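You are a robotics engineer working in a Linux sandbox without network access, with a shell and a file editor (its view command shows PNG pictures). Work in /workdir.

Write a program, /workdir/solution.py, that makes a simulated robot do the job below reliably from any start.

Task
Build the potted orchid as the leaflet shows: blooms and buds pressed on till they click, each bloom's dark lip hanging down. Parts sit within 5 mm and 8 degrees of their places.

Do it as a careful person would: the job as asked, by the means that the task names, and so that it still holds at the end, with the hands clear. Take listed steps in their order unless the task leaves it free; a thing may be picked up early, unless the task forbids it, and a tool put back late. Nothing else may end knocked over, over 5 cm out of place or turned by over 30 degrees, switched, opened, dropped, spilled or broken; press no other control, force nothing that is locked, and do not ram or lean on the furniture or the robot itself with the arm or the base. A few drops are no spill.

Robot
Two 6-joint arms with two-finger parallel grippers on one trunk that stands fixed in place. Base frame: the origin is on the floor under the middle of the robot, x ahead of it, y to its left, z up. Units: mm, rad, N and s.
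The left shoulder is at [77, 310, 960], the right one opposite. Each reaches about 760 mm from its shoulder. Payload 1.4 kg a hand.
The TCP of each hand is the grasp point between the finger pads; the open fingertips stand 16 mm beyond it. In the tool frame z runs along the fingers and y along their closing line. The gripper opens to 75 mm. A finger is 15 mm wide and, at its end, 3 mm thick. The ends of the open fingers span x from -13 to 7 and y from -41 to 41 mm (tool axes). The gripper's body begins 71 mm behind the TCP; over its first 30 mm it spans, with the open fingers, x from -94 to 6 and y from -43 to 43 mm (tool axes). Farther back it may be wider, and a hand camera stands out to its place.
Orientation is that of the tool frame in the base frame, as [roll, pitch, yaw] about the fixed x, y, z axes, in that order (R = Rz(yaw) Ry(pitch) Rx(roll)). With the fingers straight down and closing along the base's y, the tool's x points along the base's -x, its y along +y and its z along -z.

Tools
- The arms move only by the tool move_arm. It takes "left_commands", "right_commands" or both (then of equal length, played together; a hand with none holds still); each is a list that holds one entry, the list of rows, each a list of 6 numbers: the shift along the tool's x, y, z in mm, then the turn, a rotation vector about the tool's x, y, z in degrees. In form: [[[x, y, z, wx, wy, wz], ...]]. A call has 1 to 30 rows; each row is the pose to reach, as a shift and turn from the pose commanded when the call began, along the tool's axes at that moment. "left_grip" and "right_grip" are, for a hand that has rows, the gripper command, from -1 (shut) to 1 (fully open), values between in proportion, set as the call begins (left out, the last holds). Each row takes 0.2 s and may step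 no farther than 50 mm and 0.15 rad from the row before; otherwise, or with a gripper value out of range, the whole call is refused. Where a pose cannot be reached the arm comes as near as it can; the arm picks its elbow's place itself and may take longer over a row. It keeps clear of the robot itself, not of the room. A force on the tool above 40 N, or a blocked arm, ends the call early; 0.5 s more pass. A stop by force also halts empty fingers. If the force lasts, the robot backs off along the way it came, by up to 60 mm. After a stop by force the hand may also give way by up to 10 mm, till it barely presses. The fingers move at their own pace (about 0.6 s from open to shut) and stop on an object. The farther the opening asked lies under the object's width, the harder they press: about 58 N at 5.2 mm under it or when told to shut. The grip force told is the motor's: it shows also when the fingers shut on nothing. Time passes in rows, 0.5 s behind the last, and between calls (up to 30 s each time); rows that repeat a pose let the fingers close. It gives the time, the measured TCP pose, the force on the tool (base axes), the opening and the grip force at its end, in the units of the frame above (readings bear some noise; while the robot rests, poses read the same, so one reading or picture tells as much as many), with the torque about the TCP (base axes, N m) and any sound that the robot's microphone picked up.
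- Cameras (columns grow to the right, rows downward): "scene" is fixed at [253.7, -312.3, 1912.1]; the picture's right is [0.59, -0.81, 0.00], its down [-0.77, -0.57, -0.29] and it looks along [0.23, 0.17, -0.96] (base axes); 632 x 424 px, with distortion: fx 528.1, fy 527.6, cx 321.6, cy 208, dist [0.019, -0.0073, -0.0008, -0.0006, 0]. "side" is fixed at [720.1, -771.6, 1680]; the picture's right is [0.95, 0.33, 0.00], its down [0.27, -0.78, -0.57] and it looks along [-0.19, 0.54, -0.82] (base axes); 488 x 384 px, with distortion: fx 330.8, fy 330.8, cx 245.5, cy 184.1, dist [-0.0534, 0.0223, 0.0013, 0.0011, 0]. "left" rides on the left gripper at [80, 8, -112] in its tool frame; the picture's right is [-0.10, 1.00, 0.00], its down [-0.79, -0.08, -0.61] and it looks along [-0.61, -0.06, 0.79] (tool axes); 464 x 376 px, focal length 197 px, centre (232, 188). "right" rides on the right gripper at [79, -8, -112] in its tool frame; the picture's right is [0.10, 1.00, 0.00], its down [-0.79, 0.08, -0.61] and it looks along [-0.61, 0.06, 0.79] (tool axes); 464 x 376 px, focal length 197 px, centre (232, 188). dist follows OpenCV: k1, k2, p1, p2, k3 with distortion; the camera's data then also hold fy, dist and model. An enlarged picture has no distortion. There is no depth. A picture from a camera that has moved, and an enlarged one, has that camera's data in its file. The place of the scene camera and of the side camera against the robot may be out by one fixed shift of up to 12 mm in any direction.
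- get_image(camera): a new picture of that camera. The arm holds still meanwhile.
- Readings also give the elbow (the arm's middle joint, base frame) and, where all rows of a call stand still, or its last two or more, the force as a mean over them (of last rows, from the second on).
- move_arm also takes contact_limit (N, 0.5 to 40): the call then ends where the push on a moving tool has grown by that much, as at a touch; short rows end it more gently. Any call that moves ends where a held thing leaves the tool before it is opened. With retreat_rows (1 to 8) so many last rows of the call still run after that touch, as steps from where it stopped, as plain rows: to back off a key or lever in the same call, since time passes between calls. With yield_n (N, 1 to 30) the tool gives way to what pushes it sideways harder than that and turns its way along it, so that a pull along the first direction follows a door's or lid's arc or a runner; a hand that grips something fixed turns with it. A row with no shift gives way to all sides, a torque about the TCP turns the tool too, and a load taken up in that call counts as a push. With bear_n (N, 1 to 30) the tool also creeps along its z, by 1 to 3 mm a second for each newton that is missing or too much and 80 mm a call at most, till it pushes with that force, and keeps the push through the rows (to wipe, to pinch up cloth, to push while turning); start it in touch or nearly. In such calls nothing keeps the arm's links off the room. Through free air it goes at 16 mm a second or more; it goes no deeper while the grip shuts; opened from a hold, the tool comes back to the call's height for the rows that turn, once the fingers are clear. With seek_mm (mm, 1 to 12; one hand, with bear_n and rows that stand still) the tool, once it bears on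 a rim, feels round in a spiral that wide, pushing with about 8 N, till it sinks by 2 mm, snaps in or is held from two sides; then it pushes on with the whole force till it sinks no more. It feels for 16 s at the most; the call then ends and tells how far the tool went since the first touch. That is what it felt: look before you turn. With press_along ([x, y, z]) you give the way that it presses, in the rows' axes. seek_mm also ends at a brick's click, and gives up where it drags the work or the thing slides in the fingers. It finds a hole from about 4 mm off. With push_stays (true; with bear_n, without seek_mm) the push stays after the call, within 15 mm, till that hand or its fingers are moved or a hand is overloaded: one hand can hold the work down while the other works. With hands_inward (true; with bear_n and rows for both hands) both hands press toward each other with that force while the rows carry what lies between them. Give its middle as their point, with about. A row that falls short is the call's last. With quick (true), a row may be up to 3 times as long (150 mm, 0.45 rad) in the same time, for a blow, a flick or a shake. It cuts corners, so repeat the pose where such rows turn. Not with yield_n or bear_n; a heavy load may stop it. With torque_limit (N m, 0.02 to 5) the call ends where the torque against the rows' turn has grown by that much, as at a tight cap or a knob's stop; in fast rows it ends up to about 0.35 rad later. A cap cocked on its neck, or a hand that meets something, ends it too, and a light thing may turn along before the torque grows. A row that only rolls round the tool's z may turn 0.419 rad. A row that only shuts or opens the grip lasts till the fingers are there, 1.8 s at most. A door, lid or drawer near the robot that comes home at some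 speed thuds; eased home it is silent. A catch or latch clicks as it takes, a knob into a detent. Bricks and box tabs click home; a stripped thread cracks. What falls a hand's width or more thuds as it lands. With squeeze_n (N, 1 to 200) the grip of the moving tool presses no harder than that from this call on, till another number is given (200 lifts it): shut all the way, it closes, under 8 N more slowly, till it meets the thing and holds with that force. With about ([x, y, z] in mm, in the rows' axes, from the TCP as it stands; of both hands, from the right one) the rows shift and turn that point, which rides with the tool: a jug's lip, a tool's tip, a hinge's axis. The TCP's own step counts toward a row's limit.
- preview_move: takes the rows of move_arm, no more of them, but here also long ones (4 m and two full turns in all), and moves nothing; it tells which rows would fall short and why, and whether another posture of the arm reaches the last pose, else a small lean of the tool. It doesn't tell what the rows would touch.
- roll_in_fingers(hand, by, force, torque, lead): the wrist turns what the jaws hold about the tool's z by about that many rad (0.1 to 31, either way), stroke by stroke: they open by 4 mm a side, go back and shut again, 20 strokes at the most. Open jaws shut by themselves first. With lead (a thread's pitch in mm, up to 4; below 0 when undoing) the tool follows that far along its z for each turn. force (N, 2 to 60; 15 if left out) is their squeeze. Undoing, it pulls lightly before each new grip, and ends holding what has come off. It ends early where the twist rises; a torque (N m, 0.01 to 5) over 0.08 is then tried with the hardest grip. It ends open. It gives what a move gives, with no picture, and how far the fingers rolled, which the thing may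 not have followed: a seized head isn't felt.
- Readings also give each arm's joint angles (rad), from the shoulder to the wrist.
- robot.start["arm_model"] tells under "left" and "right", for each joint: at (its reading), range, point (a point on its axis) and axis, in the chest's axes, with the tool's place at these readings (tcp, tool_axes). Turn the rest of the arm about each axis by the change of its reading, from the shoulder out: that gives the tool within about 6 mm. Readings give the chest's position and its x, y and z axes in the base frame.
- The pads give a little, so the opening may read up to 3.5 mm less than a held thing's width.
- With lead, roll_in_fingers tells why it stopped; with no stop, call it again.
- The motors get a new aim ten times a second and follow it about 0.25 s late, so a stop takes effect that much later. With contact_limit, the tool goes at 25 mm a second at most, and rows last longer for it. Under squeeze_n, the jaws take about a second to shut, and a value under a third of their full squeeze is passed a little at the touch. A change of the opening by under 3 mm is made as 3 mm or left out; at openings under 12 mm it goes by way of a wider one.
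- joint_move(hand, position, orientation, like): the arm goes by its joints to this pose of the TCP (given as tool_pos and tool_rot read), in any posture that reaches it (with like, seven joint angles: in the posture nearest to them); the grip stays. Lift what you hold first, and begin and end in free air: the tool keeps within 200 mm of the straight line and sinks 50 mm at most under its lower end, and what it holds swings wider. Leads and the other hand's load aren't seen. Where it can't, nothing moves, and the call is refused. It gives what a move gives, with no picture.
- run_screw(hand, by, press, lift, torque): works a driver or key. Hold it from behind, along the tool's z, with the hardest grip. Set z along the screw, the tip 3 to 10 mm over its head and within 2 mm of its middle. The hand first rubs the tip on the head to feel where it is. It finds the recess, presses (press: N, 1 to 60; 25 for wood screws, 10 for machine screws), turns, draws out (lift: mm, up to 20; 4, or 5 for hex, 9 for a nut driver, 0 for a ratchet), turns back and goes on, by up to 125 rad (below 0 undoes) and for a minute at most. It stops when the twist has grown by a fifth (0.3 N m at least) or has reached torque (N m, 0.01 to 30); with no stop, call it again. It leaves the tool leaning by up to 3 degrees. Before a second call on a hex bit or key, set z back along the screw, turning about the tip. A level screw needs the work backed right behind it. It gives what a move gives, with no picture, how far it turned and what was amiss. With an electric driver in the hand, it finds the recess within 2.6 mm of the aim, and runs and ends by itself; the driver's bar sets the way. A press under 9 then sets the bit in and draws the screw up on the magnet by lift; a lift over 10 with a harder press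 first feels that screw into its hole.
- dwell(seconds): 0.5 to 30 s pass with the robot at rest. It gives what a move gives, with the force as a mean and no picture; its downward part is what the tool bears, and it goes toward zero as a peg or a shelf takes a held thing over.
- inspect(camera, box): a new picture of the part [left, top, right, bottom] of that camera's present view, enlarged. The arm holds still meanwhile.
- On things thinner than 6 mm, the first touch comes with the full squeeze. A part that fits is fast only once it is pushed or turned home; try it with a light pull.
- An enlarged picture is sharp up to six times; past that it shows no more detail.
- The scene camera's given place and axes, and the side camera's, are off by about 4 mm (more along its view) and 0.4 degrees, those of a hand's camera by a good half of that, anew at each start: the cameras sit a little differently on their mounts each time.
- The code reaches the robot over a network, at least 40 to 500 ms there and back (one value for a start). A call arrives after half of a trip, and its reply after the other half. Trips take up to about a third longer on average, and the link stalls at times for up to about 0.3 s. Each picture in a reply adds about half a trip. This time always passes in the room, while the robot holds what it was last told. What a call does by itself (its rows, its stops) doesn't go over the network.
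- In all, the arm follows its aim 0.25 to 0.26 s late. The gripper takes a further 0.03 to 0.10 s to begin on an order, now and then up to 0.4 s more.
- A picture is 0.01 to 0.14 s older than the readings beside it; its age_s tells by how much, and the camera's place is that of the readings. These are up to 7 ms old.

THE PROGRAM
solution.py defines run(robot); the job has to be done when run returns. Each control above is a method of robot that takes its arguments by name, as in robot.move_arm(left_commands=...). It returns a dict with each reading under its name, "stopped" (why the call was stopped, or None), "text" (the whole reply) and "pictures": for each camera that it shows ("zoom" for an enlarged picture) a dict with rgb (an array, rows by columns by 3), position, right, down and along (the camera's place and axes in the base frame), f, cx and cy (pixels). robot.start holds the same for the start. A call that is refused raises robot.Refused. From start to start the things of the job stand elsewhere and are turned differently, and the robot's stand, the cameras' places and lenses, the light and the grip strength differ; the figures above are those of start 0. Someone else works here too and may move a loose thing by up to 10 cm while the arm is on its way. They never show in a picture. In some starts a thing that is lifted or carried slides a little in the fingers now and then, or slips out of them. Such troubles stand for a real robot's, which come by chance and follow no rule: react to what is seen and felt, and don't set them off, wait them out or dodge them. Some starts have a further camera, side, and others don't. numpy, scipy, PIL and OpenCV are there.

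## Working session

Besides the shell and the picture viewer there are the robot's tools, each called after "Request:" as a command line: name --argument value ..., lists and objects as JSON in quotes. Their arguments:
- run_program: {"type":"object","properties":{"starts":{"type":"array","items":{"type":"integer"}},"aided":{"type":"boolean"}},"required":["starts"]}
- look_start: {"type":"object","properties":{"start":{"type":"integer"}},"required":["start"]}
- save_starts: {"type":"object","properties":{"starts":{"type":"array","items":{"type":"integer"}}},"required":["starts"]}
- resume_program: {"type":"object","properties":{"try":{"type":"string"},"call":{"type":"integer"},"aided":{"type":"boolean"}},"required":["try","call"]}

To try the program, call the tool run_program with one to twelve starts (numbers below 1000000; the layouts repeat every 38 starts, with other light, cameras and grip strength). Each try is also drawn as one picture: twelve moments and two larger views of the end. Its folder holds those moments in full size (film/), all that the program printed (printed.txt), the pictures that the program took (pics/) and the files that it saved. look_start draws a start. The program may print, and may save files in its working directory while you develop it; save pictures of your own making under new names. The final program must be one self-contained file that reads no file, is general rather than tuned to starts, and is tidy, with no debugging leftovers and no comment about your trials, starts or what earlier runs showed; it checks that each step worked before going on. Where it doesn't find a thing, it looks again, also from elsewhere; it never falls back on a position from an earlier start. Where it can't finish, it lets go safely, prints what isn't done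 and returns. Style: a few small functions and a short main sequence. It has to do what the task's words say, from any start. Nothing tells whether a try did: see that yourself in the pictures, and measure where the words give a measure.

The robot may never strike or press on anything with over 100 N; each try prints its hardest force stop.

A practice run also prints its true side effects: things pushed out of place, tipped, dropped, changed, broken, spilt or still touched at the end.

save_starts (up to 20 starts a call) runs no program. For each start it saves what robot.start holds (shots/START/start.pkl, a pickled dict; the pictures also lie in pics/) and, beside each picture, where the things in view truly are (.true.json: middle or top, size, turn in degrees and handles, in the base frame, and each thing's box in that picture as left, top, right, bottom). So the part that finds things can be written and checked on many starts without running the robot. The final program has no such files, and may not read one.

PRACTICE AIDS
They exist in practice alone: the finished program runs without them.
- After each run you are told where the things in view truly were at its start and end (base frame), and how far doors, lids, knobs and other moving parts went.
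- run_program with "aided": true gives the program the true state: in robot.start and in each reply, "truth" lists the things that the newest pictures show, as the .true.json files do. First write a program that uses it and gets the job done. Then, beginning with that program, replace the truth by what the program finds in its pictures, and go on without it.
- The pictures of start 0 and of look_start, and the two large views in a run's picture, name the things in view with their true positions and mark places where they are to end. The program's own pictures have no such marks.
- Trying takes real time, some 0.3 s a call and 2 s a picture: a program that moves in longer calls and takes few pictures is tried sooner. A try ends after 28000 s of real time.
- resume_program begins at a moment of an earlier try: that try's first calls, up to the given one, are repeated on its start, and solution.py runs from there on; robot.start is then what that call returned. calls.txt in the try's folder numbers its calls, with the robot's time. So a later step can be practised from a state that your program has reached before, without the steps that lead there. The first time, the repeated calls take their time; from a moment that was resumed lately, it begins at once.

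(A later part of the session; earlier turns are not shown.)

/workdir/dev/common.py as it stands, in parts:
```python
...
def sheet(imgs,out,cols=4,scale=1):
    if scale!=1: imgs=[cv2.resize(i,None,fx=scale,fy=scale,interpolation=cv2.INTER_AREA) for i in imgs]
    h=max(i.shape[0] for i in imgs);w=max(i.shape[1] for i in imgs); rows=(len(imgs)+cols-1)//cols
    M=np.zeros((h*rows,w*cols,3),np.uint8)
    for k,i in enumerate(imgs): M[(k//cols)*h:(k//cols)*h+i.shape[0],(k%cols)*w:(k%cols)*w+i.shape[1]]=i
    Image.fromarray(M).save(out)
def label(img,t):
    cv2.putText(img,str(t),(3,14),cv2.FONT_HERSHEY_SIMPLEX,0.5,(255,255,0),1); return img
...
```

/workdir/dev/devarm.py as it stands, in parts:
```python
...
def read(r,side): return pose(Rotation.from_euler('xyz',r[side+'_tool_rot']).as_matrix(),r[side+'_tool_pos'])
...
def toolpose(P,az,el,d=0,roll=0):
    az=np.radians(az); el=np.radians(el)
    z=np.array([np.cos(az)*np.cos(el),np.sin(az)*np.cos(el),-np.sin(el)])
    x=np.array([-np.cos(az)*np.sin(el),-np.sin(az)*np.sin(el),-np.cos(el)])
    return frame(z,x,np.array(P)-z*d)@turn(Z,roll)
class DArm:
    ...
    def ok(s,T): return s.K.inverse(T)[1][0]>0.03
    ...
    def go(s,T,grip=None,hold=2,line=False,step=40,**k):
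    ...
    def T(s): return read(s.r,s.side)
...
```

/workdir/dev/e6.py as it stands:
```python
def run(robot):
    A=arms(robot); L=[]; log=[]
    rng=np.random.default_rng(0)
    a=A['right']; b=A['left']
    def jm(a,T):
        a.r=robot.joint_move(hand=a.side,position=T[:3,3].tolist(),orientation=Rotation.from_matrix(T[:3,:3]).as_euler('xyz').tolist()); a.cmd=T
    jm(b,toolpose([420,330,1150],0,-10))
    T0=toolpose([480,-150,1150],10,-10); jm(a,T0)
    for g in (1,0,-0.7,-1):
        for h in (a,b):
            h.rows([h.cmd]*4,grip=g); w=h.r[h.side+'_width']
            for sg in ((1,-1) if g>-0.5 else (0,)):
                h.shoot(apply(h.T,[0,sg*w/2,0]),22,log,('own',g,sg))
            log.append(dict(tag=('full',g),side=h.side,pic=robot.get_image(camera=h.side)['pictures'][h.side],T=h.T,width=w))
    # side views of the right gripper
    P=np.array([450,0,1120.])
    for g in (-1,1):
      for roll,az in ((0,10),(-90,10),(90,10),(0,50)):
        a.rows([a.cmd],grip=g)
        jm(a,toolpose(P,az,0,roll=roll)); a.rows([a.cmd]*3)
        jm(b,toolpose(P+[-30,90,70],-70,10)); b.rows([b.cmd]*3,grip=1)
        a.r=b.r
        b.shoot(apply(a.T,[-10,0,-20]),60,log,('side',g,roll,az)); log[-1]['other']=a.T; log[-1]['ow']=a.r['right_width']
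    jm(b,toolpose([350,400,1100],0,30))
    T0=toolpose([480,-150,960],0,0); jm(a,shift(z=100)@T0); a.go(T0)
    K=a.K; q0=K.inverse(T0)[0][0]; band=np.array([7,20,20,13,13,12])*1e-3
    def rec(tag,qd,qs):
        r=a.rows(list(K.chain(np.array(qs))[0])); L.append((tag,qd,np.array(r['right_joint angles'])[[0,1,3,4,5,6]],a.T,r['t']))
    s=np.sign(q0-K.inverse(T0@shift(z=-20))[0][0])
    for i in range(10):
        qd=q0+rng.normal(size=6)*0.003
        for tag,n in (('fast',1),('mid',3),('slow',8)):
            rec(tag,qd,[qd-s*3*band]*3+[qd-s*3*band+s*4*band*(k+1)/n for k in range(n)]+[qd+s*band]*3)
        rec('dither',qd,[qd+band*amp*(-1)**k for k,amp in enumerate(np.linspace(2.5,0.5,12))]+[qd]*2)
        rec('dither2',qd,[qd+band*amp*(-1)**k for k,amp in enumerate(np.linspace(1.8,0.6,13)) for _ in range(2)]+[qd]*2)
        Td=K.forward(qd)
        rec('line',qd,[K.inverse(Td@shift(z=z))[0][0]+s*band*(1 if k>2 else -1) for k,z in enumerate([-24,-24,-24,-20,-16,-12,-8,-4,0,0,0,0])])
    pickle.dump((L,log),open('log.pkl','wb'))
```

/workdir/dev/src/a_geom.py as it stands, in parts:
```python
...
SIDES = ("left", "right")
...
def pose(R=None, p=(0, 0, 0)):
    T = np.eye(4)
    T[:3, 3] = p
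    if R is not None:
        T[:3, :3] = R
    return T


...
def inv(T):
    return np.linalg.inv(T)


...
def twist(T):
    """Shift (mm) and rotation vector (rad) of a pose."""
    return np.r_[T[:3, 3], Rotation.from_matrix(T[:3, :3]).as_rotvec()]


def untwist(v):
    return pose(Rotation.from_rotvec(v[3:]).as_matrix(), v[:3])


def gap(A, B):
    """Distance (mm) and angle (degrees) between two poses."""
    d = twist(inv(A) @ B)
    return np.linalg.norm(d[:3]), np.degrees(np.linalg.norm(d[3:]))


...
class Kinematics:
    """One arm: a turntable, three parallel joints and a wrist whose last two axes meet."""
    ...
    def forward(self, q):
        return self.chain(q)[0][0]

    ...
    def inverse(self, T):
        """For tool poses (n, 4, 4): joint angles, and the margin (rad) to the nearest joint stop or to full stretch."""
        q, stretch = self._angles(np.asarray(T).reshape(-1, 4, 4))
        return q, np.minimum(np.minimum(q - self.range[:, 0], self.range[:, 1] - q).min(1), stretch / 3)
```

Request:
run_program --starts '[2,5]'

```text
start 2: the program crashed; ended at 46 s after 62 calls; force stops 0; side effects: none; picture: runs/010_start2/film.png
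truly, at the start (base frame, mm): orchid pot middle [480.0, -4.0, 779.0], turned 84.0 degrees; long orchid leaf middle [379.0, -69.0, 755.0], turned -109.0 degrees; long orchid leaf middle [378.0, 88.0, 770.0], turned -1.0 degrees; short orchid leaf middle [356.0, 20.0, 770.0], turned -1.0 degrees; short orchid leaf middle [289.0, -121.0, 762.0], turned 4.0 degrees; tall flower spike middle [622.0, 333.0, 759.0], turned -36.0 degrees; short flower spike middle [503.0, -347.0, 759.0], turned -105.0 degrees; orchid bloom middle [291.0, 170.0, 749.0], turned 78.0 degrees; orchid bloom middle [410.0, 182.0, 757.0], turned -57.0 degrees; orchid bloom middle [310.0, 267.0, 750.0], turned -179.0 degrees; orchid bloom middle [549.0, 116.0, 749.0], turned 162.0 degrees; orchid bloom middle [341.0, 332.0, 757.0], turned -82.0 degrees; orchid bloom middle [415.0, 330.0, 757.0], turned -137.0 degrees; orchid bud middle [273.0, 430.0, 747.0], turned -141.0 degrees; orchid bloom middle [341.0, -187.0, 757.0], turned -98.0 degrees; orchid bloom middle [298.0, -341.0, 749.0], turned -100.0 degrees
truly, at the end (base frame, mm): orchid pot middle [480.0, -4.0, 779.0], turned 84.0 degrees; long orchid leaf middle [379.0, -69.0, 755.0], turned -109.0 degrees; long orchid leaf middle [378.0, 88.0, 770.0], turned -1.0 degrees; short orchid leaf middle [356.0, 20.0, 770.0], turned -1.0 degrees; short orchid leaf middle [289.0, -121.0, 762.0], turned 4.0 degrees; tall flower spike middle [622.0, 333.0, 759.0], turned -36.0 degrees; short flower spike middle [503.0, -347.0, 759.0], turned -105.0 degrees; orchid bloom middle [291.0, 170.0, 749.0], turned 78.0 degrees; orchid bloom middle [410.0, 182.0, 757.0], turned -57.0 degrees; orchid bloom middle [310.0, 267.0, 750.0], turned -179.0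 degrees; orchid bloom middle [549.0, 116.0, 749.0], turned 162.0 degrees; orchid bloom middle [341.0, 332.0, 757.0], turned -82.0 degrees; orchid bloom middle [415.0, 330.0, 757.0], turned -137.0 degrees; orchid bud middle [273.0, 430.0, 747.0], turned -141.0 degrees; orchid bloom middle [341.0, -187.0, 757.0], turned -98.0 degrees; orchid bloom middle [298.0, -341.0, 749.0], turned -100.0 degrees
Traceback (most recent call last):
  File "solution.py", line 218, in run
    jm(a,toolpose(P,az,0,roll=roll)); a.rows([a.cmd]*3)
    ~~^^^^^^^^^^^^^^^^^^^^^^^^^^^^^^
  File "solution.py", line 204, in jm
    a.r=robot.joint_move(hand=a.side,position=T[:3,3].tolist(),orientation=Rotation.from_matrix(T[:3,:3]).as_euler('xyz').tolist()); a.cmd=T
        ~~~~~~~~~~~~~~~~^^^^^^^^^^^^^^^^^^^^^^^^^^^^^^^^^^^^^^^^^^^^^^^^^^^^^^^^^^^^^^^^^^^^^^^^^^^^^^^^^^^^^^^^^^^^^^^^^^^^^^^^^^^
Refused: it found no way there; nothing moved

start 5: the program crashed; ended at 48 s after 62 calls; force stops 0; side effects: none; picture: runs/010_start5/film.png
truly, at the start (base frame, mm): orchid pot middle [470.0, 34.0, 779.0], turned -69.0 degrees; long orchid leaf middle [325.0, -34.0, 770.0], turned 0.0 degrees; long orchid leaf middle [325.0, 102.0, 770.0], turned 0.0 degrees; short orchid leaf middle [305.0, 34.0, 770.0], turned 0.0 degrees; short orchid leaf middle [305.0, -102.0, 770.0], turned 0.0 degrees; tall flower spike middle [470.0, 299.0, 759.0], turned -25.0 degrees; short flower spike middle [516.0, -326.0, 759.0], turned -153.0 degrees; orchid bloom middle [280.0, 205.0, 757.0], turned -88.0 degrees; orchid bloom middle [354.0, 207.0, 757.0], turned -53.0 degrees; orchid bloom middle [278.0, 279.0, 757.0], turned -108.0 degrees; orchid bloom middle [352.0, 281.0, 757.0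], turned -38.0 degrees; orchid bloom middle [227.0, 356.0, 749.0], turned -29.0 degrees; orchid bloom middle [350.0, 355.0, 757.0], turned -133.0 degrees; orchid bud middle [317.0, 525.0, 747.0], turned 53.0 degrees; orchid bloom middle [215.0, -231.0, 749.0], turned -155.0 degrees; orchid bloom middle [367.0, -171.0, 757.0], turned -57.0 degrees
truly, at the end (base frame, mm): orchid pot middle [470.0, 34.0, 779.0], turned -69.0 degrees; long orchid leaf middle [325.0, -34.0, 770.0], turned 0.0 degrees; long orchid leaf middle [325.0, 102.0, 770.0], turned 0.0 degrees; short orchid leaf middle [305.0, 34.0, 770.0], turned 0.0 degrees; short orchid leaf middle [305.0, -102.0, 770.0], turned 0.0 degrees; tall flower spike middle [470.0, 299.0, 759.0], turned -25.0 degrees; short flower spike middle [516.0, -326.0, 759.0], turned -153.0 degrees; orchid bloom middle [280.0, 205.0, 757.0], turned -88.0 degrees; orchid bloom middle [354.0, 207.0, 757.0], turned -53.0 degrees; orchid bloom middle [278.0, 279.0, 757.0], turned -108.0 degrees; orchid bloom middle [352.0, 281.0, 757.0], turned -38.0 degrees; orchid bloom middle [227.0, 356.0, 749.0], turned -29.0 degrees; orchid bloom middle [350.0, 355.0, 757.0], turned -133.0 degrees; orchid bud middle [317.0, 525.0, 747.0], turned 53.0 degrees; orchid bloom middle [215.0, -231.0, 749.0], turned -155.0 degrees; orchid bloom middle [367.0, -171.0, 757.0], turned -57.0 degrees
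Traceback (most recent call last):
  File "solution.py", line 218, in run
    jm(a,toolpose(P,az,0,roll=roll)); a.rows([a.cmd]*3)
    ~~^^^^^^^^^^^^^^^^^^^^^^^^^^^^^^
  File "solution.py", line 204, in jm
    a.r=robot.joint_move(hand=a.side,position=T[:3,3].tolist(),orientation=Rotation.from_matrix(T[:3,:3]).as_euler('xyz').tolist()); a.cmd=T
        ~~~~~~~~~~~~~~~~^^^^^^^^^^^^^^^^^^^^^^^^^^^^^^^^^^^^^^^^^^^^^^^^^^^^^^^^^^^^^^^^^^^^^^^^^^^^^^^^^^^^^^^^^^^^^^^^^^^^^^^^^^^
Refused: it found no way there; nothing moved
```

```bash
cd /workdir; python - <<'E'
s=open('dev/e6.py').read()
s=s.replace("""        a.r=robot.joint_move(hand=a.side,position=T[:3,3].tolist(),orientation=Rotation.from_matrix(T[:3,:3]).as_euler('xyz').tolist()); a.cmd=T
""","""        if a.ok(T): a.go(T)
        else: print('no',a.side,a.K.inverse(T))
""").replace("P+[-30,90,70],-70,10","P+[-20,110,70],-65,10").replace("    jm(b,toolpose([420,330,1150],0,-10))","    jm(b,toolpose([450,330,1150],0,-10))").replace("jm(b,toolpose([350,400,1100],0,30))","jm(b,toolpose([400,400,1100],0,30))").replace("P=np.array([450,0,1120.])","P=np.array([520,0,1120.])")
open('dev/e6.py','w').write(s)
E
python - <<'E'
exec(open('/workdir/dev/common.py').read()); exec(open('/workdir/dev/devarm.py').read())
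st=pickle.load(open('/workdir/shots/2/start.pkl','rb')); K={s:Kinematics(st,s) for s in SIDES}
P=np.array([520,0,1120.])
for roll,az in ((0,10),(-90,10),(90,10),(0,50)): print(K['right'].inverse(toolpose(P,az,0,roll=roll)))
print(K['left'].inverse(toolpose(P+[-20,110,70],-65,10)),K['left'].inverse(toolpose([450,330,1150],0,-10)),K['right'].inverse(toolpose([480,-150,1150],10,-10)),K['right'].inverse(toolpose([480,-150,960],0,0)),K['right'].inverse(toolpose([456,-150,960],0,0)))
E
cat dev/src/a_geom.py dev/devarm.py dev/e6.py > solution.py
```

```text
(array([[ 0.741,  0.234,  1.789, -0.452,  2.137,  0.   ]]), array([0.466]))
(array([[ 0.828,  0.372,  1.787, -0.588,  2.224, -1.571]]), array([0.466]))
(array([[ 0.643,  0.205,  2.007, -0.642,  2.039,  1.571]]), array([0.489]))
(array([[ 0.455,  0.202,  1.827, -0.459,  1.152,  0.   ]]), array([0.479]))
(array([[ 0.129,  0.164,  1.387,  0.338,  0.589, -0.267]]), array([0.332])) (array([[-0.136, -0.474,  2.459, -0.59 ,  1.437,  0.024]]), array([0.596])) (array([[ 0.446, -0.219,  2.297, -0.689,  1.838, -0.048]]), array([0.636])) (array([[ 0.534,  0.247,  2.563, -1.239,  2.104,  0.   ]]), array([0.296])) (array([[ 0.578,  0.188,  2.647, -1.264,  2.149,  0.   ]]), array([0.272]))
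```

Request:
run_program --starts '[2,5]'

```text
start 2: the program crashed; ended at 106 s after 85 calls; force stops 0; side effects: none; picture: runs/011_start2/film.png
truly, at the start (base frame, mm): orchid pot middle [480.0, -4.0, 779.0], turned 84.0 degrees; long orchid leaf middle [379.0, -69.0, 755.0], turned -109.0 degrees; long orchid leaf middle [378.0, 88.0, 770.0], turned -1.0 degrees; short orchid leaf middle [356.0, 20.0, 770.0], turned -1.0 degrees; short orchid leaf middle [289.0, -121.0, 762.0], turned 4.0 degrees; tall flower spike middle [622.0, 333.0, 759.0], turned -36.0 degrees; short flower spike middle [503.0, -347.0, 759.0], turned -105.0 degrees; orchid bloom middle [291.0, 170.0, 749.0], turned 78.0 degrees; orchid bloom middle [410.0, 182.0, 757.0], turned -57.0 degrees; orchid bloom middle [310.0, 267.0, 750.0], turned -179.0 degrees; orchid bloom middle [549.0, 116.0, 749.0], turned 162.0 degrees; orchid bloom middle [341.0, 332.0, 757.0], turned -82.0 degrees; orchid bloom middle [415.0, 330.0, 757.0], turned -137.0 degrees; orchid bud middle [273.0, 430.0, 747.0], turned -141.0 degrees; orchid bloom middle [341.0, -187.0, 757.0], turned -98.0 degrees; orchid bloom middle [298.0, -341.0, 749.0], turned -100.0 degrees
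truly, at the end (base frame, mm): orchid pot middle [480.0, -4.0, 779.0], turned 84.0 degrees; long orchid leaf middle [379.0, -69.0, 755.0], turned -109.0 degrees; long orchid leaf middle [378.0, 88.0, 770.0], turned -1.0 degrees; short orchid leaf middle [356.0, 20.0, 770.0], turned -1.0 degrees; short orchid leaf middle [289.0, -121.0, 762.0], turned 4.0 degrees; tall flower spike middle [622.0, 333.0, 759.0], turned -36.0 degrees; short flower spike middle [503.0, -347.0, 759.0], turned -105.0 degrees; orchid bloom middle [291.0, 170.0, 749.0], turned 78.0 degrees; orchid bloom middle [410.0, 182.0, 757.0], turned -57.0 degrees; orchid bloom middle [310.0, 267.0, 750.0], turned -179.0 degrees; orchid bloom middle [549.0, 116.0, 749.0], turned 162.0 degrees; orchid bloom middle [341.0, 332.0, 757.0], turned -82.0 degrees; orchid bloom middle [415.0, 330.0, 757.0], turned -137.0 degrees; orchid bud middle [273.0, 430.0, 747.0], turned -141.0 degrees; orchid bloom middle [341.0, -187.0, 757.0], turned -98.0 degrees; orchid bloom middle [298.0, -341.0, 749.0], turned -100.0 degrees
Traceback (most recent call last):
  File "solution.py", line 233, in run
    rec('dither',qd,[qd+band*amp*(-1)**k for k,amp in enumerate(np.linspace(2.5,0.5,12))]+[qd]*2)
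    ~~~^^^^^^^^^^^^^^^^^^^^^^^^^^^^^^^^^^^^^^^^^^^^^^^^^^^^^^^^^^^^^^^^^^^^^^^^^^^^^^^^^^^^^^^^^^
  File "solution.py", line 227, in rec
    r=a.rows(list(K.chain(np.array(qs))[0])); L.append((tag,qd,np.array(r['right_joint angles'])[[0,1,3,4,5,6]],a.T,r['t']))
  File "solution.py", line 157, in rows
    s.r=s.robot.move_arm(**k); s.cmd=Ts[i:i+30][-1].copy()
        ~~~~~~~~~~~~~~~~^^^^^
Refused: row 2 steps farther than a row can; nothing moved

start 5: the program crashed; ended at 107 s after 85 calls; force stops 0; side effects: none; picture: runs/011_start5/film.png
truly, at the start (base frame, mm): orchid pot middle [470.0, 34.0, 779.0], turned -69.0 degrees; long orchid leaf middle [325.0, -34.0, 770.0], turned 0.0 degrees; long orchid leaf middle [325.0, 102.0, 770.0], turned 0.0 degrees; short orchid leaf middle [305.0, 34.0, 770.0], turned 0.0 degrees; short orchid leaf middle [305.0, -102.0, 770.0], turned 0.0 degrees; tall flower spike middle [470.0, 299.0, 759.0], turned -25.0 degrees; short flower spike middle [516.0, -326.0, 759.0], turned -153.0 degrees; orchid bloom middle [280.0, 205.0, 757.0], turned -88.0 degrees; orchid bloom middle [354.0, 207.0, 757.0], turned -53.0 degrees; orchid bloom middle [278.0, 279.0, 757.0], turned -108.0 degrees; orchid bloom middle [352.0, 281.0, 757.0], turned -38.0 degrees; orchid bloom middle [227.0, 356.0, 749.0], turned -29.0 degrees; orchid bloom middle [350.0, 355.0, 757.0], turned -133.0 degrees; orchid bud middle [317.0, 525.0, 747.0], turned 53.0 degrees; orchid bloom middle [215.0, -231.0, 749.0], turned -155.0 degrees; orchid bloom middle [367.0, -171.0, 757.0], turned -57.0 degrees
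truly, at the end (base frame, mm): orchid pot middle [470.0, 34.0, 779.0], turned -69.0 degrees; long orchid leaf middle [325.0, -34.0, 770.0], turned 0.0 degrees; long orchid leaf middle [325.0, 102.0, 770.0], turned 0.0 degrees; short orchid leaf middle [305.0, 34.0, 770.0], turned 0.0 degrees; short orchid leaf middle [305.0, -102.0, 770.0], turned 0.0 degrees; tall flower spike middle [470.0, 299.0, 759.0], turned -25.0 degrees; short flower spike middle [516.0, -326.0, 759.0], turned -153.0 degrees; orchid bloom middle [280.0, 205.0, 757.0], turned -88.0 degrees; orchid bloom middle [354.0, 207.0, 757.0], turned -53.0 degrees; orchid bloom middle [278.0, 279.0, 757.0], turned -108.0 degrees; orchid bloom middle [352.0, 281.0, 757.0], turned -38.0 degrees; orchid bloom middle [227.0, 356.0, 749.0], turned -29.0 degrees; orchid bloom middle [350.0, 355.0, 757.0], turned -133.0 degrees; orchid bud middle [317.0, 525.0, 747.0], turned 53.0 degrees; orchid bloom middle [215.0, -231.0, 749.0], turned -155.0 degrees; orchid bloom middle [311.0, -490.0, 749.0], turned 43.0 degrees
Traceback (most recent call last):
  File "solution.py", line 233, in run
    rec('dither',qd,[qd+band*amp*(-1)**k for k,amp in enumerate(np.linspace(2.5,0.5,12))]+[qd]*2)
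    ~~~^^^^^^^^^^^^^^^^^^^^^^^^^^^^^^^^^^^^^^^^^^^^^^^^^^^^^^^^^^^^^^^^^^^^^^^^^^^^^^^^^^^^^^^^^^
  File "solution.py", line 227, in rec
    r=a.rows(list(K.chain(np.array(qs))[0])); L.append((tag,qd,np.array(r['right_joint angles'])[[0,1,3,4,5,6]],a.T,r['t']))
  File "solution.py", line 157, in rows
    s.r=s.robot.move_arm(**k); s.cmd=Ts[i:i+30][-1].copy()
        ~~~~~~~~~~~~~~~~^^^^^
Refused: row 2 steps farther than a row can; nothing moved
```

```bash
cd /workdir; cat runs/011_start2/printed.txt; tail -1 runs/011_start2/calls.txt; ls -la --time-style=full-iso runs/011_start*/log.pkl runs/011_start*/solution.py
```

```text
Traceback (most recent call last):
  File "solution.py", line 233, in run
    rec('dither',qd,[qd+band*amp*(-1)**k for k,amp in enumerate(np.linspace(2.5,0.5,12))]+[qd]*2)
    ~~~^^^^^^^^^^^^^^^^^^^^^^^^^^^^^^^^^^^^^^^^^^^^^^^^^^^^^^^^^^^^^^^^^^^^^^^^^^^^^^^^^^^^^^^^^^
  File "solution.py", line 227, in rec
    r=a.rows(list(K.chain(np.array(qs))[0])); L.append((tag,qd,np.array(r['right_joint angles'])[[0,1,3,4,5,6]],a.T,r['t']))
  File "solution.py", line 157, in rows
    s.r=s.robot.move_arm(**k); s.cmd=Ts[i:i+30][-1].copy()
        ~~~~~~~~~~~~~~~~^^^^^
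Refused: row 2 steps farther than a row can; nothing moved
84 106.0 s move_arm
-rw-r--r-- 1 agent agent 10280 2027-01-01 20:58:30.429631045 +0000 runs/011_start2/solution.py
-rw-r--r-- 1 agent agent 10280 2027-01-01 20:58:30.587800445 +0000 runs/011_start5/solution.pyls: cannot access 'runs/011_start*/log.pkl': No such file or directory
```

```bash
cd /workdir; cat > dev/mock.py <<'E'
"""Kinematic dry run of an experiment: python dev/mock.py START"""
import sys,pickle,runpy,os,copy,numpy as np
from scipy.spatial.transform import Rotation
g=runpy.run_path('/workdir/solution.py'); globals().update({k:v for k,v in g.items() if not k.startswith('__')})
class Mock:
    class Refused(Exception): pass
    def __init__(s,n):
        s.start=pickle.load(open(f'/workdir/shots/{n}/start.pkl','rb')); s.K={d:Kinematics(s.start,d) for d in SIDES}; s.n=0
        s.T={d:pose(Rotation.from_euler('xyz',s.start[d+'_tool_rot']).as_matrix(),s.start[d+'_tool_pos']) for d in SIDES}
    def r(s,pics={}):
        r={k:v for k,v in s.start.items()}; r['pictures']=pics; r['text']='chest'; s.n+=1
        for d in SIDES:
            r[d+'_tool_pos']=s.T[d][:3,3].tolist(); r[d+'_tool_rot']=Rotation.from_matrix(s.T[d][:3,:3]).as_euler('xyz').tolist()
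            r[d+'_joint angles']=np.insert(s.K[d].inverse(s.T[d])[0][0],2,0).tolist()
        return r
    def move_arm(s,**k):
        for d in SIDES:
            if d+'_commands' in k:
                rows=np.array(k[d+'_commands'][0]); assert len(rows)<=30; T0=P=s.T[d]; m=3 if k.get('quick') else 1
                for row in rows:
                    T=T0@untwist(row*[1,1,1,*[np.pi/180]*3]); a,b=gap(P,T)
                    if a>50*m or b>8.59*m: raise s.Refused(f'step {a} {b}')
                    if s.K[d].inverse(T)[1][0]<0: print('unreachable',d,T[:3,3])
                    P=T
                s.T[d]=P
        return s.r()
    def dwell(s,**k): return s.r()
    def get_image(s,camera): return s.r({camera:s.start['pictures'][camera]})
    def inspect(s,camera,box):
        h,w=s.start['pictures'][camera]['rgb'].shape[:2]; assert 0<=box[0]<box[2]<=w and 0<=box[1]<box[3]<=h,box
        return s.r({'zoom':s.start['pictures'][camera]})
os.chdir('/tmp'); m=Mock(sys.argv[1]); g['run'](m); print('ok',m.n,'calls')
E
sed -i 's/np.linspace(2.5,0.5,12)/np.linspace(1.7,0.5,12)/; s/np.linspace(1.8,0.6,13)/np.linspace(1.6,0.6,13)/; s/qd+band\*amp/qd+band*[1,1,-1,1,1,1]*amp/g' dev/e6.py
cat dev/src/a_geom.py dev/devarm.py dev/e6.py > solution.py; python dev/mock.py 2; python dev/mock.py 5
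```

```text
ok 141 calls
ok 141 calls/workdir/solution.py:157: UserWarning: Gimbal lock detected. Setting third angle to zero since it is not possible to uniquely determine all angles.
  s.r=s.robot.move_arm(**k); s.cmd=Ts[i:i+30][-1].copy()
/workdir/solution.py:192: UserWarning: Gimbal lock detected. Setting third angle to zero since it is not possible to uniquely determine all angles.
  p=s.robot.inspect(camera=s.side,box=[int(u-h*1.23),int(v-h),int(u+h*1.23),int(v+h)])['pictures']['zoom']
/workdir/solution.py:157: UserWarning: Gimbal lock detected. Setting third angle to zero since it is not possible to uniquely determine all angles.
  s.r=s.robot.move_arm(**k); s.cmd=Ts[i:i+30][-1].copy()
/workdir/solution.py:192: UserWarning: Gimbal lock detected. Setting third angle to zero since it is not possible to uniquely determine all angles.
  p=s.robot.inspect(camera=s.side,box=[int(u-h*1.23),int(v-h),int(u+h*1.23),int(v+h)])['pictures']['zoom']
```

Request:
run_program --starts '[2,5]'

```text
start 2: the program ran to its end; ended at 300 s after 141 calls; force stops 0; side effects: none; picture: runs/012_start2/film.png
truly, at the start (base frame, mm): orchid pot middle [480.0, -4.0, 779.0], turned 84.0 degrees; long orchid leaf middle [379.0, -69.0, 755.0], turned -109.0 degrees; long orchid leaf middle [378.0, 88.0, 770.0], turned -1.0 degrees; short orchid leaf middle [356.0, 20.0, 770.0], turned -1.0 degrees; short orchid leaf middle [289.0, -121.0, 762.0], turned 4.0 degrees; tall flower spike middle [622.0, 333.0, 759.0], turned -36.0 degrees; short flower spike middle [503.0, -347.0, 759.0], turned -105.0 degrees; orchid bloom middle [291.0, 170.0, 749.0], turned 78.0 degrees; orchid bloom middle [410.0, 182.0, 757.0], turned -57.0 degrees; orchid bloom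 middle [310.0, 267.0, 750.0], turned -179.0 degrees; orchid bloom middle [549.0, 116.0, 749.0], turned 162.0 degrees; orchid bloom middle [341.0, 332.0, 757.0], turned -82.0 degrees; orchid bloom middle [415.0, 330.0, 757.0], turned -137.0 degrees; orchid bud middle [273.0, 430.0, 747.0], turned -141.0 degrees; orchid bloom middle [341.0, -187.0, 757.0], turned -98.0 degrees; orchid bloom middle [298.0, -341.0, 749.0], turned -100.0 degrees
truly, at the end (base frame, mm): orchid pot middle [480.0, -4.0, 779.0], turned 84.0 degrees; long orchid leaf middle [379.0, -69.0, 755.0], turned -109.0 degrees; long orchid leaf middle [378.0, 88.0, 770.0], turned -1.0 degrees; short orchid leaf middle [356.0, 20.0, 770.0], turned -1.0 degrees; short orchid leaf middle [289.0, -121.0, 762.0], turned 4.0 degrees; tall flower spike middle [622.0, 333.0, 759.0], turned -36.0 degrees; short flower spike middle [503.0, -347.0, 759.0], turned -105.0 degrees; orchid bloom middle [291.0, 170.0, 749.0], turned 78.0 degrees; orchid bloom middle [410.0, 182.0, 757.0], turned -57.0 degrees; orchid bloom middle [310.0, 267.0, 750.0], turned -179.0 degrees; orchid bloom middle [549.0, 116.0, 749.0], turned 162.0 degrees; orchid bloom middle [341.0, 332.0, 757.0], turned -82.0 degrees; orchid bloom middle [415.0, 330.0, 757.0], turned -137.0 degrees; orchid bud middle [273.0, 430.0, 747.0], turned -141.0 degrees; orchid bloom middle [341.0, -187.0, 757.0], turned -98.0 degrees; orchid bloom middle [298.0, -341.0, 749.0], turned -100.0 degrees

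start 5: the program ran to its end; ended at 303 s after 141 calls; force stops 0; side effects: none; picture: runs/012_start5/film.png
truly, at the start (base frame, mm): orchid pot middle [470.0, 34.0, 779.0], turned -69.0 degrees; long orchid leaf middle [325.0, -34.0, 770.0], turned 0.0 degrees; long orchid leaf middle [325.0, 102.0, 770.0], turned 0.0 degrees; short orchid leaf middle [305.0, 34.0, 770.0], turned 0.0 degrees; short orchid leaf middle [305.0, -102.0, 770.0], turned 0.0 degrees; tall flower spike middle [470.0, 299.0, 759.0], turned -25.0 degrees; short flower spike middle [516.0, -326.0, 759.0], turned -153.0 degrees; orchid bloom middle [280.0, 205.0, 757.0], turned -88.0 degrees; orchid bloom middle [354.0, 207.0, 757.0], turned -53.0 degrees; orchid bloom middle [278.0, 279.0, 757.0], turned -108.0 degrees; orchid bloom middle [352.0, 281.0, 757.0], turned -38.0 degrees; orchid bloom middle [227.0, 356.0, 749.0], turned -29.0 degrees; orchid bloom middle [350.0, 355.0, 757.0], turned -133.0 degrees; orchid bud middle [317.0, 525.0, 747.0], turned 53.0 degrees; orchid bloom middle [215.0, -231.0, 749.0], turned -155.0 degrees; orchid bloom middle [367.0, -171.0, 757.0], turned -57.0 degrees
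truly, at the end (base frame, mm): orchid pot middle [470.0, 34.0, 779.0], turned -69.0 degrees; long orchid leaf middle [325.0, -34.0, 770.0], turned 0.0 degrees; long orchid leaf middle [325.0, 102.0, 770.0], turned 0.0 degrees; short orchid leaf middle [305.0, 34.0, 770.0], turned 0.0 degrees; short orchid leaf middle [305.0, -102.0, 770.0], turned 0.0 degrees; tall flower spike middle [470.0, 299.0, 759.0], turned -25.0 degrees; short flower spike middle [516.0, -326.0, 759.0], turned -153.0 degrees; orchid bloom middle [280.0, 205.0, 757.0], turned -88.0 degrees; orchid bloom middle [354.0, 207.0, 757.0], turned -53.0 degrees; orchid bloom middle [278.0, 279.0, 757.0], turned -108.0 degrees; orchid bloom middle [352.0, 281.0, 757.0], turned -38.0 degrees; orchid bloom middle [227.0, 356.0, 749.0], turned -29.0 degrees; orchid bloom middle [350.0, 355.0, 757.0], turned -133.0 degrees; orchid bud middle [317.0, 525.0, 747.0], turned 53.0 degrees; orchid bloom middle [215.0, -231.0, 749.0], turned -155.0 degrees; orchid bloom middle [311.0, -490.0, 749.0], turned 43.0 degrees
```

```bash
cd /workdir; cat > dev/an3.py <<'E'
exec(open('/workdir/dev/common.py').read())
for s in (2,5):
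    L,log=pickle.load(open(f'/workdir/runs/012_start{s}/log.pkl','rb')); K=Kinematics(pickle.load(open(f'/workdir/shots/{s}/start.pkl','rb')),'right')
    for tag in ('fast','mid','slow','dither','dither2','line'):
        e=np.array([l[2]-l[1] for l in L if l[0]==tag])*1e3; p=np.array([l[3][:3,3]-K.forward(l[1])[:3,3] for l in L if l[0]==tag])
        print(s,tag,'mean',e.mean(0),'sd',e.std(0),'pos sd',p.std(0))
L,log=pickle.load(open(f'/workdir/runs/012_start2/log.pkl','rb'))
sheet([label(l['pic']['rgb'].copy(),(l['side'],l['tag'])) for l in log if l['tag'][0]=='side' or l['side']=='right' and l['tag'][1] in (1,-1,-0.7)],'/workdir/pics/a.png',4,0.9)
E
python dev/an3.py
```

```text
2 fast mean [ 0.15  4.62 -2.91 -5.98 -1.16  0.3 ] sd [4.33 5.81 5.1  4.81 5.52 3.51] pos sd [1.37 0.94 0.81]
2 mid mean [-1.45  5.12 -1.81 -6.48 -3.26 -0.1 ] sd [2.83 3.13 2.73 6.75 3.6  2.84] pos sd [0.7  0.86 0.38]
2 slow mean [ -0.75   7.52  -1.81 -10.08  -0.66  -0.1 ] sd [2.64 4.11 2.48 5.28 3.78 3.22] pos sd [0.6  0.56 0.8 ]
2 dither mean [ 1.15  8.22 -1.01 -5.98  1.74 -0.5 ] sd [1.97 2.63 2.57 4.31 3.31 1.79] pos sd [0.72 0.71 0.81]
2 dither2 mean [-0.25  5.12  3.29 -1.28  1.04 -1.1 ] sd [1.94 3.55 3.41 5.37 2.65 0.84] pos sd [0.77 0.7  1.8 ]
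2 line mean [-0.45  4.02 -2.71 -5.18 -2.16 -0.7 ] sd [1.45 4.03 2.29 5.28 2.51 1.23] pos sd [0.52 0.46 0.8 ]
5 fast mean [ 2.1   3.75 -1.67 -8.76 -2.45 -0.37] sd [2.03 2.84 3.14 4.91 2.56 2.72] pos sd [0.61 0.66 1.  ]
5 mid mean [ 0.4   4.85 -3.57 -6.76 -4.45 -0.37] sd [1.77 3.35 2.46 7.5  1.6  2.72] pos sd [0.5  0.47 0.55]
5 slow mean [ 0.9   4.55 -2.77 -5.16 -4.45 -0.57] sd [1.52 2.18 2.03 4.4  1.85 2.84] pos sd [0.51 0.38 0.79]
5 dither mean [ 1.7   7.35 -3.17 -3.46 -2.35 -0.37] sd [1.15 1.53 2.47 3.55 1.77 1.67] pos sd [0.57 0.47 0.86]
5 dither2 mean [ 1.3   1.95  2.33 -1.66 -0.45 -1.37] sd [0.59 2.3  2.65 2.39 1.56 1.16] pos sd [0.54 0.44 1.18]
5 line mean [ 1.9   3.25 -2.87 -3.66 -4.85 -1.17] sd [2.25 1.71 1.35 2.79 3.65 1.  ] pos sd [0.33 0.47 0.38]
```

View /workdir/pics/a.png

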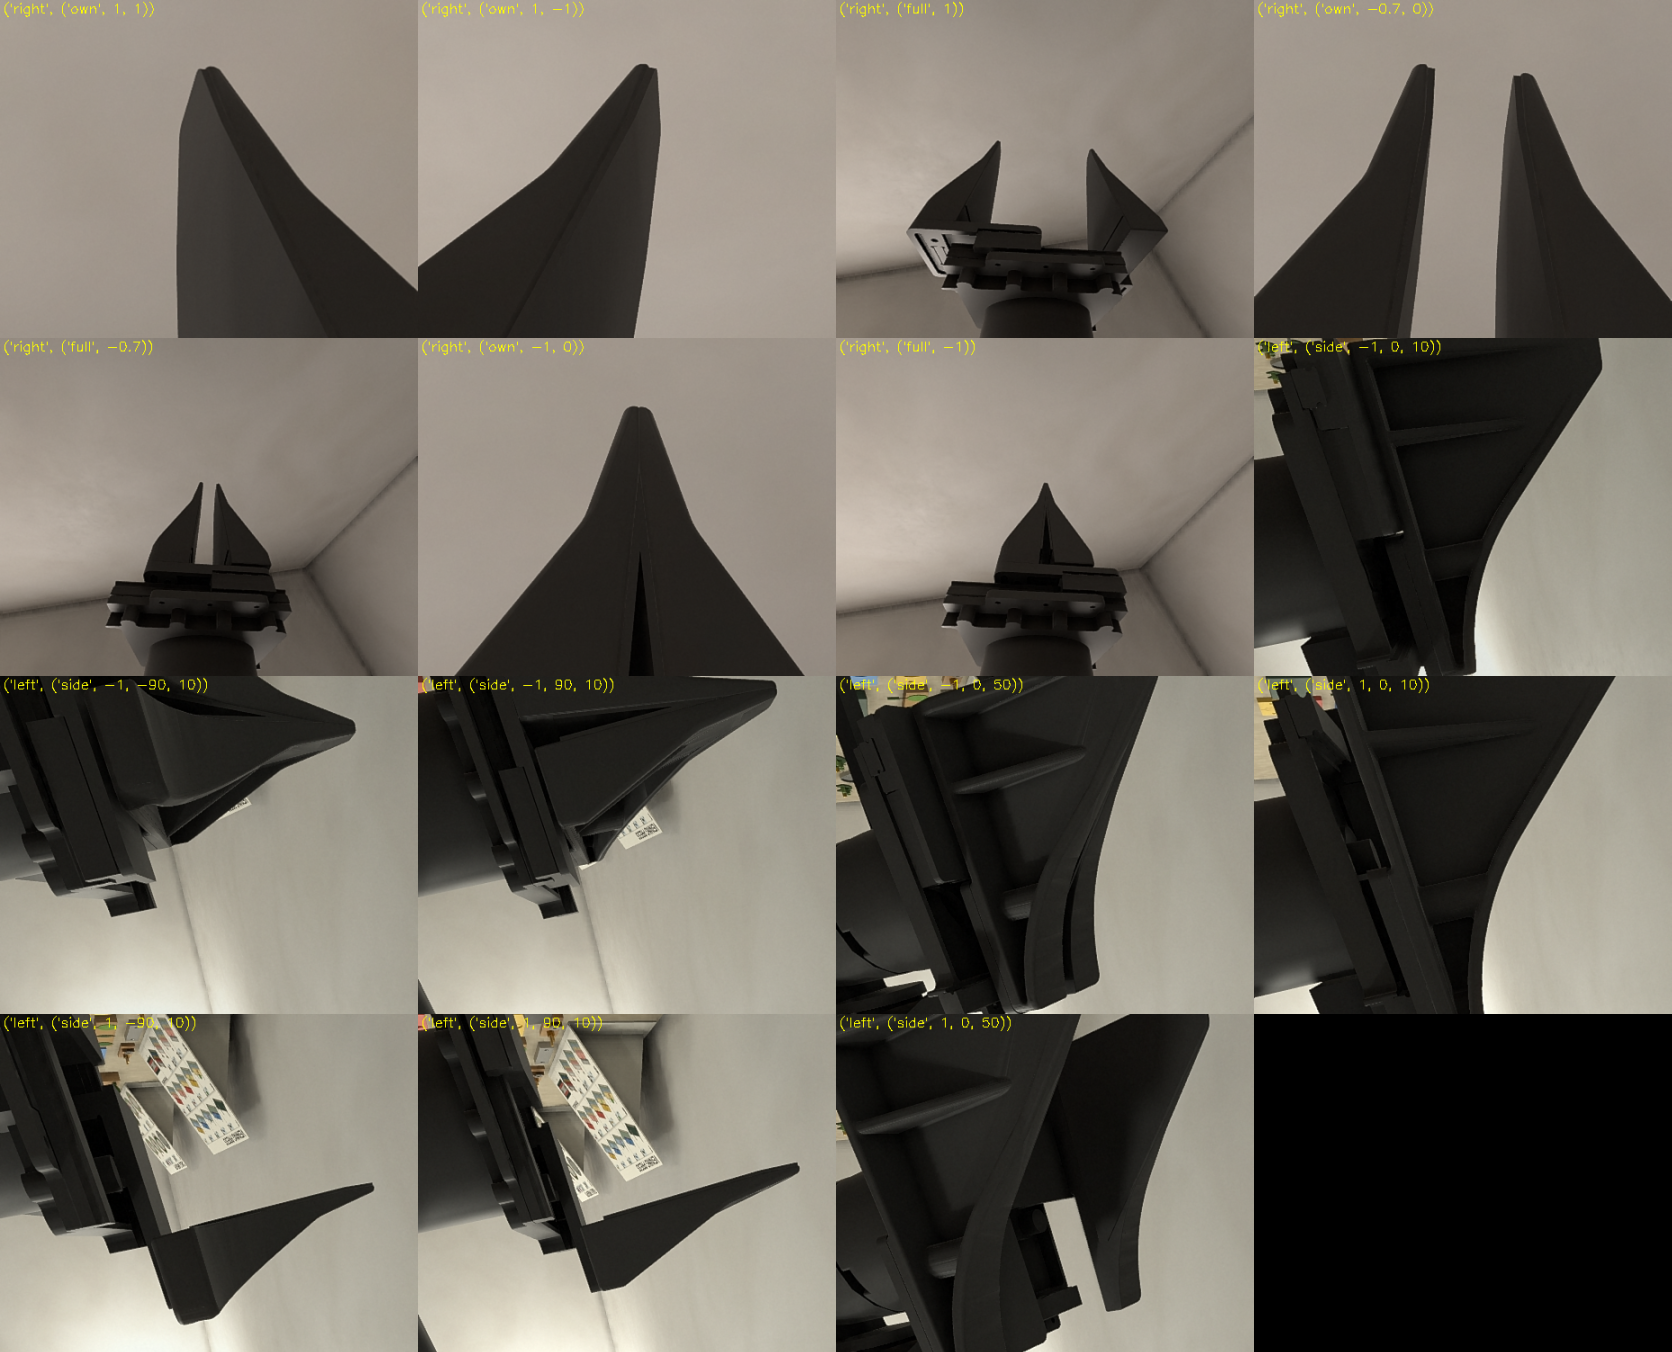

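```bash
cd /workdir; python - <<'E'
exec(open('/workdir/dev/common.py').read())
np.set_printoptions(precision=1,suppress=True,linewidth=200,formatter={'float':'{:6.1f}'.format})
for s in (2,5):
    L,log=pickle.load(open(f'/workdir/runs/012_start{s}/log.pkl','rb')); K=Kinematics(pickle.load(open(f'/workdir/shots/{s}/start.pkl','rb')),'right')
    m=np.mean([l[1] for l in L],0)
    for tag in ('mid','line'):
      for l in L:
        if l[0]==tag:
            D=K.forward(l[1]); print(s,tag,(l[1]-m)*1e3,'|',(l[2]-l[1])*1e3,'|',l[3][:3,3]-D[:3,3],D[:3,:3]@twist(inv(D)@l[3])[3:]*1e3)
E
```

```text
2 mid [   0.2   -1.6    2.1    0.4   -0.5   -0.3] | [  -3.0    3.6   -1.3   -3.9   -6.6    5.9] | [   1.2   -0.1    0.2] [   8.5   -2.5    1.9]
2 mid [   3.7    1.7   -2.0   -3.7   -0.8   -1.2] | [   1.4    5.3   -2.3   -7.8   -1.4   -0.2] | [   0.7    1.7    0.2] [   2.6   -5.0    5.1]
2 mid [  -7.2   -1.8   -3.6   -2.1   -0.6   -2.3] | [   0.3    8.8    0.4  -13.4    0.4   -1.1] | [   0.6    0.2   -0.7] [   1.0   -4.5    0.2]
2 mid [   1.1    2.0   -0.2    4.2   -0.9   -0.3] | [  -5.9   10.1   -3.0  -14.6   -9.2   -1.1] | [   2.2   -0.2    0.3] [   3.0   -7.6    2.7]
2 mid [   2.5   -0.9   -2.1   -2.7   -0.3   -0.7] | [  -2.4    7.9   -2.1  -10.8   -1.9   -0.7] | [   1.5   -0.6   -0.1] [   0.9   -3.8   -0.2]
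2 mid [  -3.2   -1.8   -0.3    1.7    1.7   -0.3] | [   1.4    6.8   -2.9   -8.2    0.1   -1.1] | [   1.2    1.1    0.1] [   1.5   -3.4    1.6]
2 mid [  -2.1   -1.6    2.5    4.6   -2.7    3.2] | [  -6.7   -0.4   -3.7   10.0   -9.5   -4.6] | [   1.7   -1.2   -0.5] [  -6.6    3.9    3.1]
2 mid [   3.9    1.2    0.9   -0.9    5.5    4.5] | [   0.3    1.8    2.8   -9.6   -0.6   -2.9] | [   0.1   -0.5   -0.0] [  -0.4   -3.6    0.2]
2 mid [   5.2    2.8    1.2   -3.6    1.1    0.6] | [  -1.1    4.2   -7.4   -0.9   -3.2    3.0] | [   2.1    1.1    0.7] [   6.2   -3.2    3.5]
2 mid [  -4.0    0.0    1.4    2.2   -2.5   -3.3] | [   1.2    3.0    1.3   -5.6   -0.7    1.9] | [   0.1    0.7   -0.2] [   3.5   -2.3    1.2]
2 line [   0.2   -1.6    2.1    0.4   -0.5   -0.3] | [  -0.0    4.6   -3.3   -4.9   -1.6   -1.1] | [   0.8    0.8   -0.2] [  -0.1   -1.7    3.9]
2 line [   3.7    1.7   -2.0   -3.7   -0.8   -1.2] | [   0.4   -1.7   -1.3   -0.8    0.6   -2.2] | [   0.3    0.0    1.3] [  -0.1   -3.9    1.1]
2 line [  -7.2   -1.8   -3.6   -2.1   -0.6   -2.3] | [   0.3    4.8   -7.6   -1.4    0.4    0.9] | [   2.0    0.7    0.6] [   2.4   -3.9   -1.8]
2 line [   1.1    2.0   -0.2    4.2   -0.9   -0.3] | [  -0.9    5.1   -4.0   -5.6   -4.2   -1.1] | [   1.6    1.3    0.7] [   2.5   -6.0    1.7]
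2 line [   2.5   -0.9   -2.1   -2.7   -0.3   -0.7] | [   1.6   10.9   -2.1  -10.8    2.1    1.3] | [   1.1    0.4   -1.4] [   2.0   -3.1   -0.2]
2 line [  -3.2   -1.8   -0.3    1.7    1.7   -0.3] | [  -3.6   -0.2   -3.9    0.8   -4.9   -1.1] | [   1.5   -0.3    1.6] [   0.7   -3.9    1.6]
2 line [  -2.1   -1.6    2.5    4.6   -2.7    3.2] | [  -0.7    3.6    0.3   -6.0   -4.5   -1.6] | [   0.5    0.3    0.2] [   1.5   -3.1    2.1]
2 line [   3.9    1.2    0.9   -0.9    5.5    4.5] | [  -1.7   -1.2   -0.2   -0.6   -5.6    1.1] | [   0.4    0.3    0.6] [  -0.1   -1.4    3.2]
2 line [   5.2    2.8    1.2   -3.6    1.1    0.6] | [  -1.1    4.2   -4.4   -4.9   -1.2   -2.0] | [   1.2    0.2    0.7] [   1.1   -4.1   -0.5]
2 line [  -4.0    0.0    1.4    2.2   -2.5   -3.3] | [   1.2   10.0   -0.7  -17.6   -2.7   -1.1] | [   0.9    0.9   -0.2] [   2.2   -7.2    2.2]
5 mid [   0.2   -1.6    2.1    0.4   -0.5   -0.3] | [  -0.4    2.6   -2.1   -2.1   -5.1    3.8] | [   0.4    1.5   -0.3] [   4.5   -0.6    4.9]
5 mid [   3.7    1.7   -2.0   -3.7   -0.8   -1.2] | [   0.1    4.4   -3.1   -6.9   -4.9   -0.2] | [   1.0    1.0    0.6] [   1.3   -3.5    5.1]
5 mid [  -7.2   -1.8   -3.6   -2.1   -0.6   -2.3] | [   2.0    2.9   -3.5   -6.5   -3.1   -1.2] | [   0.6    1.6    1.2] [   3.1   -5.9    5.3]
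5 mid [   1.1    2.0   -0.2    4.2   -0.9   -0.3] | [   2.7    4.1    0.2  -12.8   -1.7   -3.2] | [   0.2    1.5    0.5] [   1.6   -6.1    3.7]
5 mid [   2.5   -0.9   -2.1   -2.7   -0.3   -0.7] | [   1.3    8.9   -5.0  -11.0   -3.4    1.2] | [   1.3    1.9    0.2] [   3.8   -5.6    5.8]
5 mid [  -3.2   -1.8   -0.3    1.7    1.7   -0.3] | [   0.0    2.8   -6.7    5.6   -4.4   -1.2] | [   1.4    1.5   -0.0] [  -1.8    1.0    3.6]
5 mid [  -2.1   -1.6    2.5    4.6   -2.7    3.2] | [  -0.1    7.6    0.4  -18.2   -5.0   -4.7] | [   0.5    1.4    0.5] [   0.6   -8.9    5.1]
5 mid [   3.9    1.2    0.9   -0.9    5.5    4.5] | [  -4.1    6.9   -3.0  -12.8   -8.1   -3.0] | [   1.6    0.5    1.0] [   1.8   -7.8    6.3]
5 mid [   5.2    2.8    1.2   -3.6    1.1    0.6] | [   1.6   -1.7   -6.3    5.9   -3.7    0.9] | [   1.1    1.7    1.6] [   2.4   -2.1    4.5]
5 mid [  -4.0    0.0    1.4    2.2   -2.5   -3.3] | [   0.8   10.0   -6.5   -8.8   -5.2    3.9] | [   1.7    2.3    0.0] [   5.9   -4.5    6.2]
5 line [   0.2   -1.6    2.1    0.4   -0.5   -0.3] | [   1.6    4.6   -4.1   -0.1   -5.1   -1.2] | [   0.7    2.2   -0.2] [  -0.4   -1.5    6.9]
5 line [   3.7    1.7   -2.0   -3.7   -0.8   -1.2] | [  -1.9    1.4   -3.1   -2.9   -9.9   -2.2] | [   1.1    1.3    1.4] [   1.8   -5.5    8.1]
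5 line [  -7.2   -1.8   -3.6   -2.1   -0.6   -2.3] | [   4.0    0.9   -0.5   -2.5   -3.1   -1.2] | [  -0.0    2.1    0.8] [   1.8   -4.3    6.3]
5 line [   1.1    2.0   -0.2    4.2   -0.9   -0.3] | [   0.7    2.1   -3.8   -1.8   -6.7    0.8] | [   1.0    1.9    0.3] [   1.7   -2.2    6.7]
5 line [   2.5   -0.9   -2.1   -2.7   -0.3   -0.7] | [   4.3    3.9   -3.0   -2.0   -0.4   -0.8] | [   0.3    2.1    0.3] [  -0.2   -2.1    2.8]
5 line [  -3.2   -1.8   -0.3    1.7    1.7   -0.3] | [   1.0    2.8   -3.7   -3.4   -7.4   -1.2] | [   0.6    1.9    0.3] [  -0.1   -2.1    8.6]
5 line [  -2.1   -1.6    2.5    4.6   -2.7    3.2] | [   1.9    4.6   -2.6   -4.2   -5.0   -1.7] | [   0.7    2.4    0.4] [  -0.2   -4.2    7.1]
5 line [   3.9    1.2    0.9   -0.9    5.5    4.5] | [   4.9    4.9   -5.0   -5.8    2.9   -3.0] | [   0.4    2.5    0.4] [   0.4   -4.5    3.3]
5 line [   5.2    2.8    1.2   -3.6    1.1    0.6] | [  -1.4    1.3   -1.3   -3.1   -8.7   -0.1] | [   0.8    1.1    0.4] [   0.3   -1.9    6.5]
5 line [  -4.0    0.0    1.4    2.2   -2.5   -3.3] | [   3.8    6.0   -1.5  -10.8   -5.2   -1.1] | [   0.4    2.6    0.5] [   1.4   -6.5    9.2]
```

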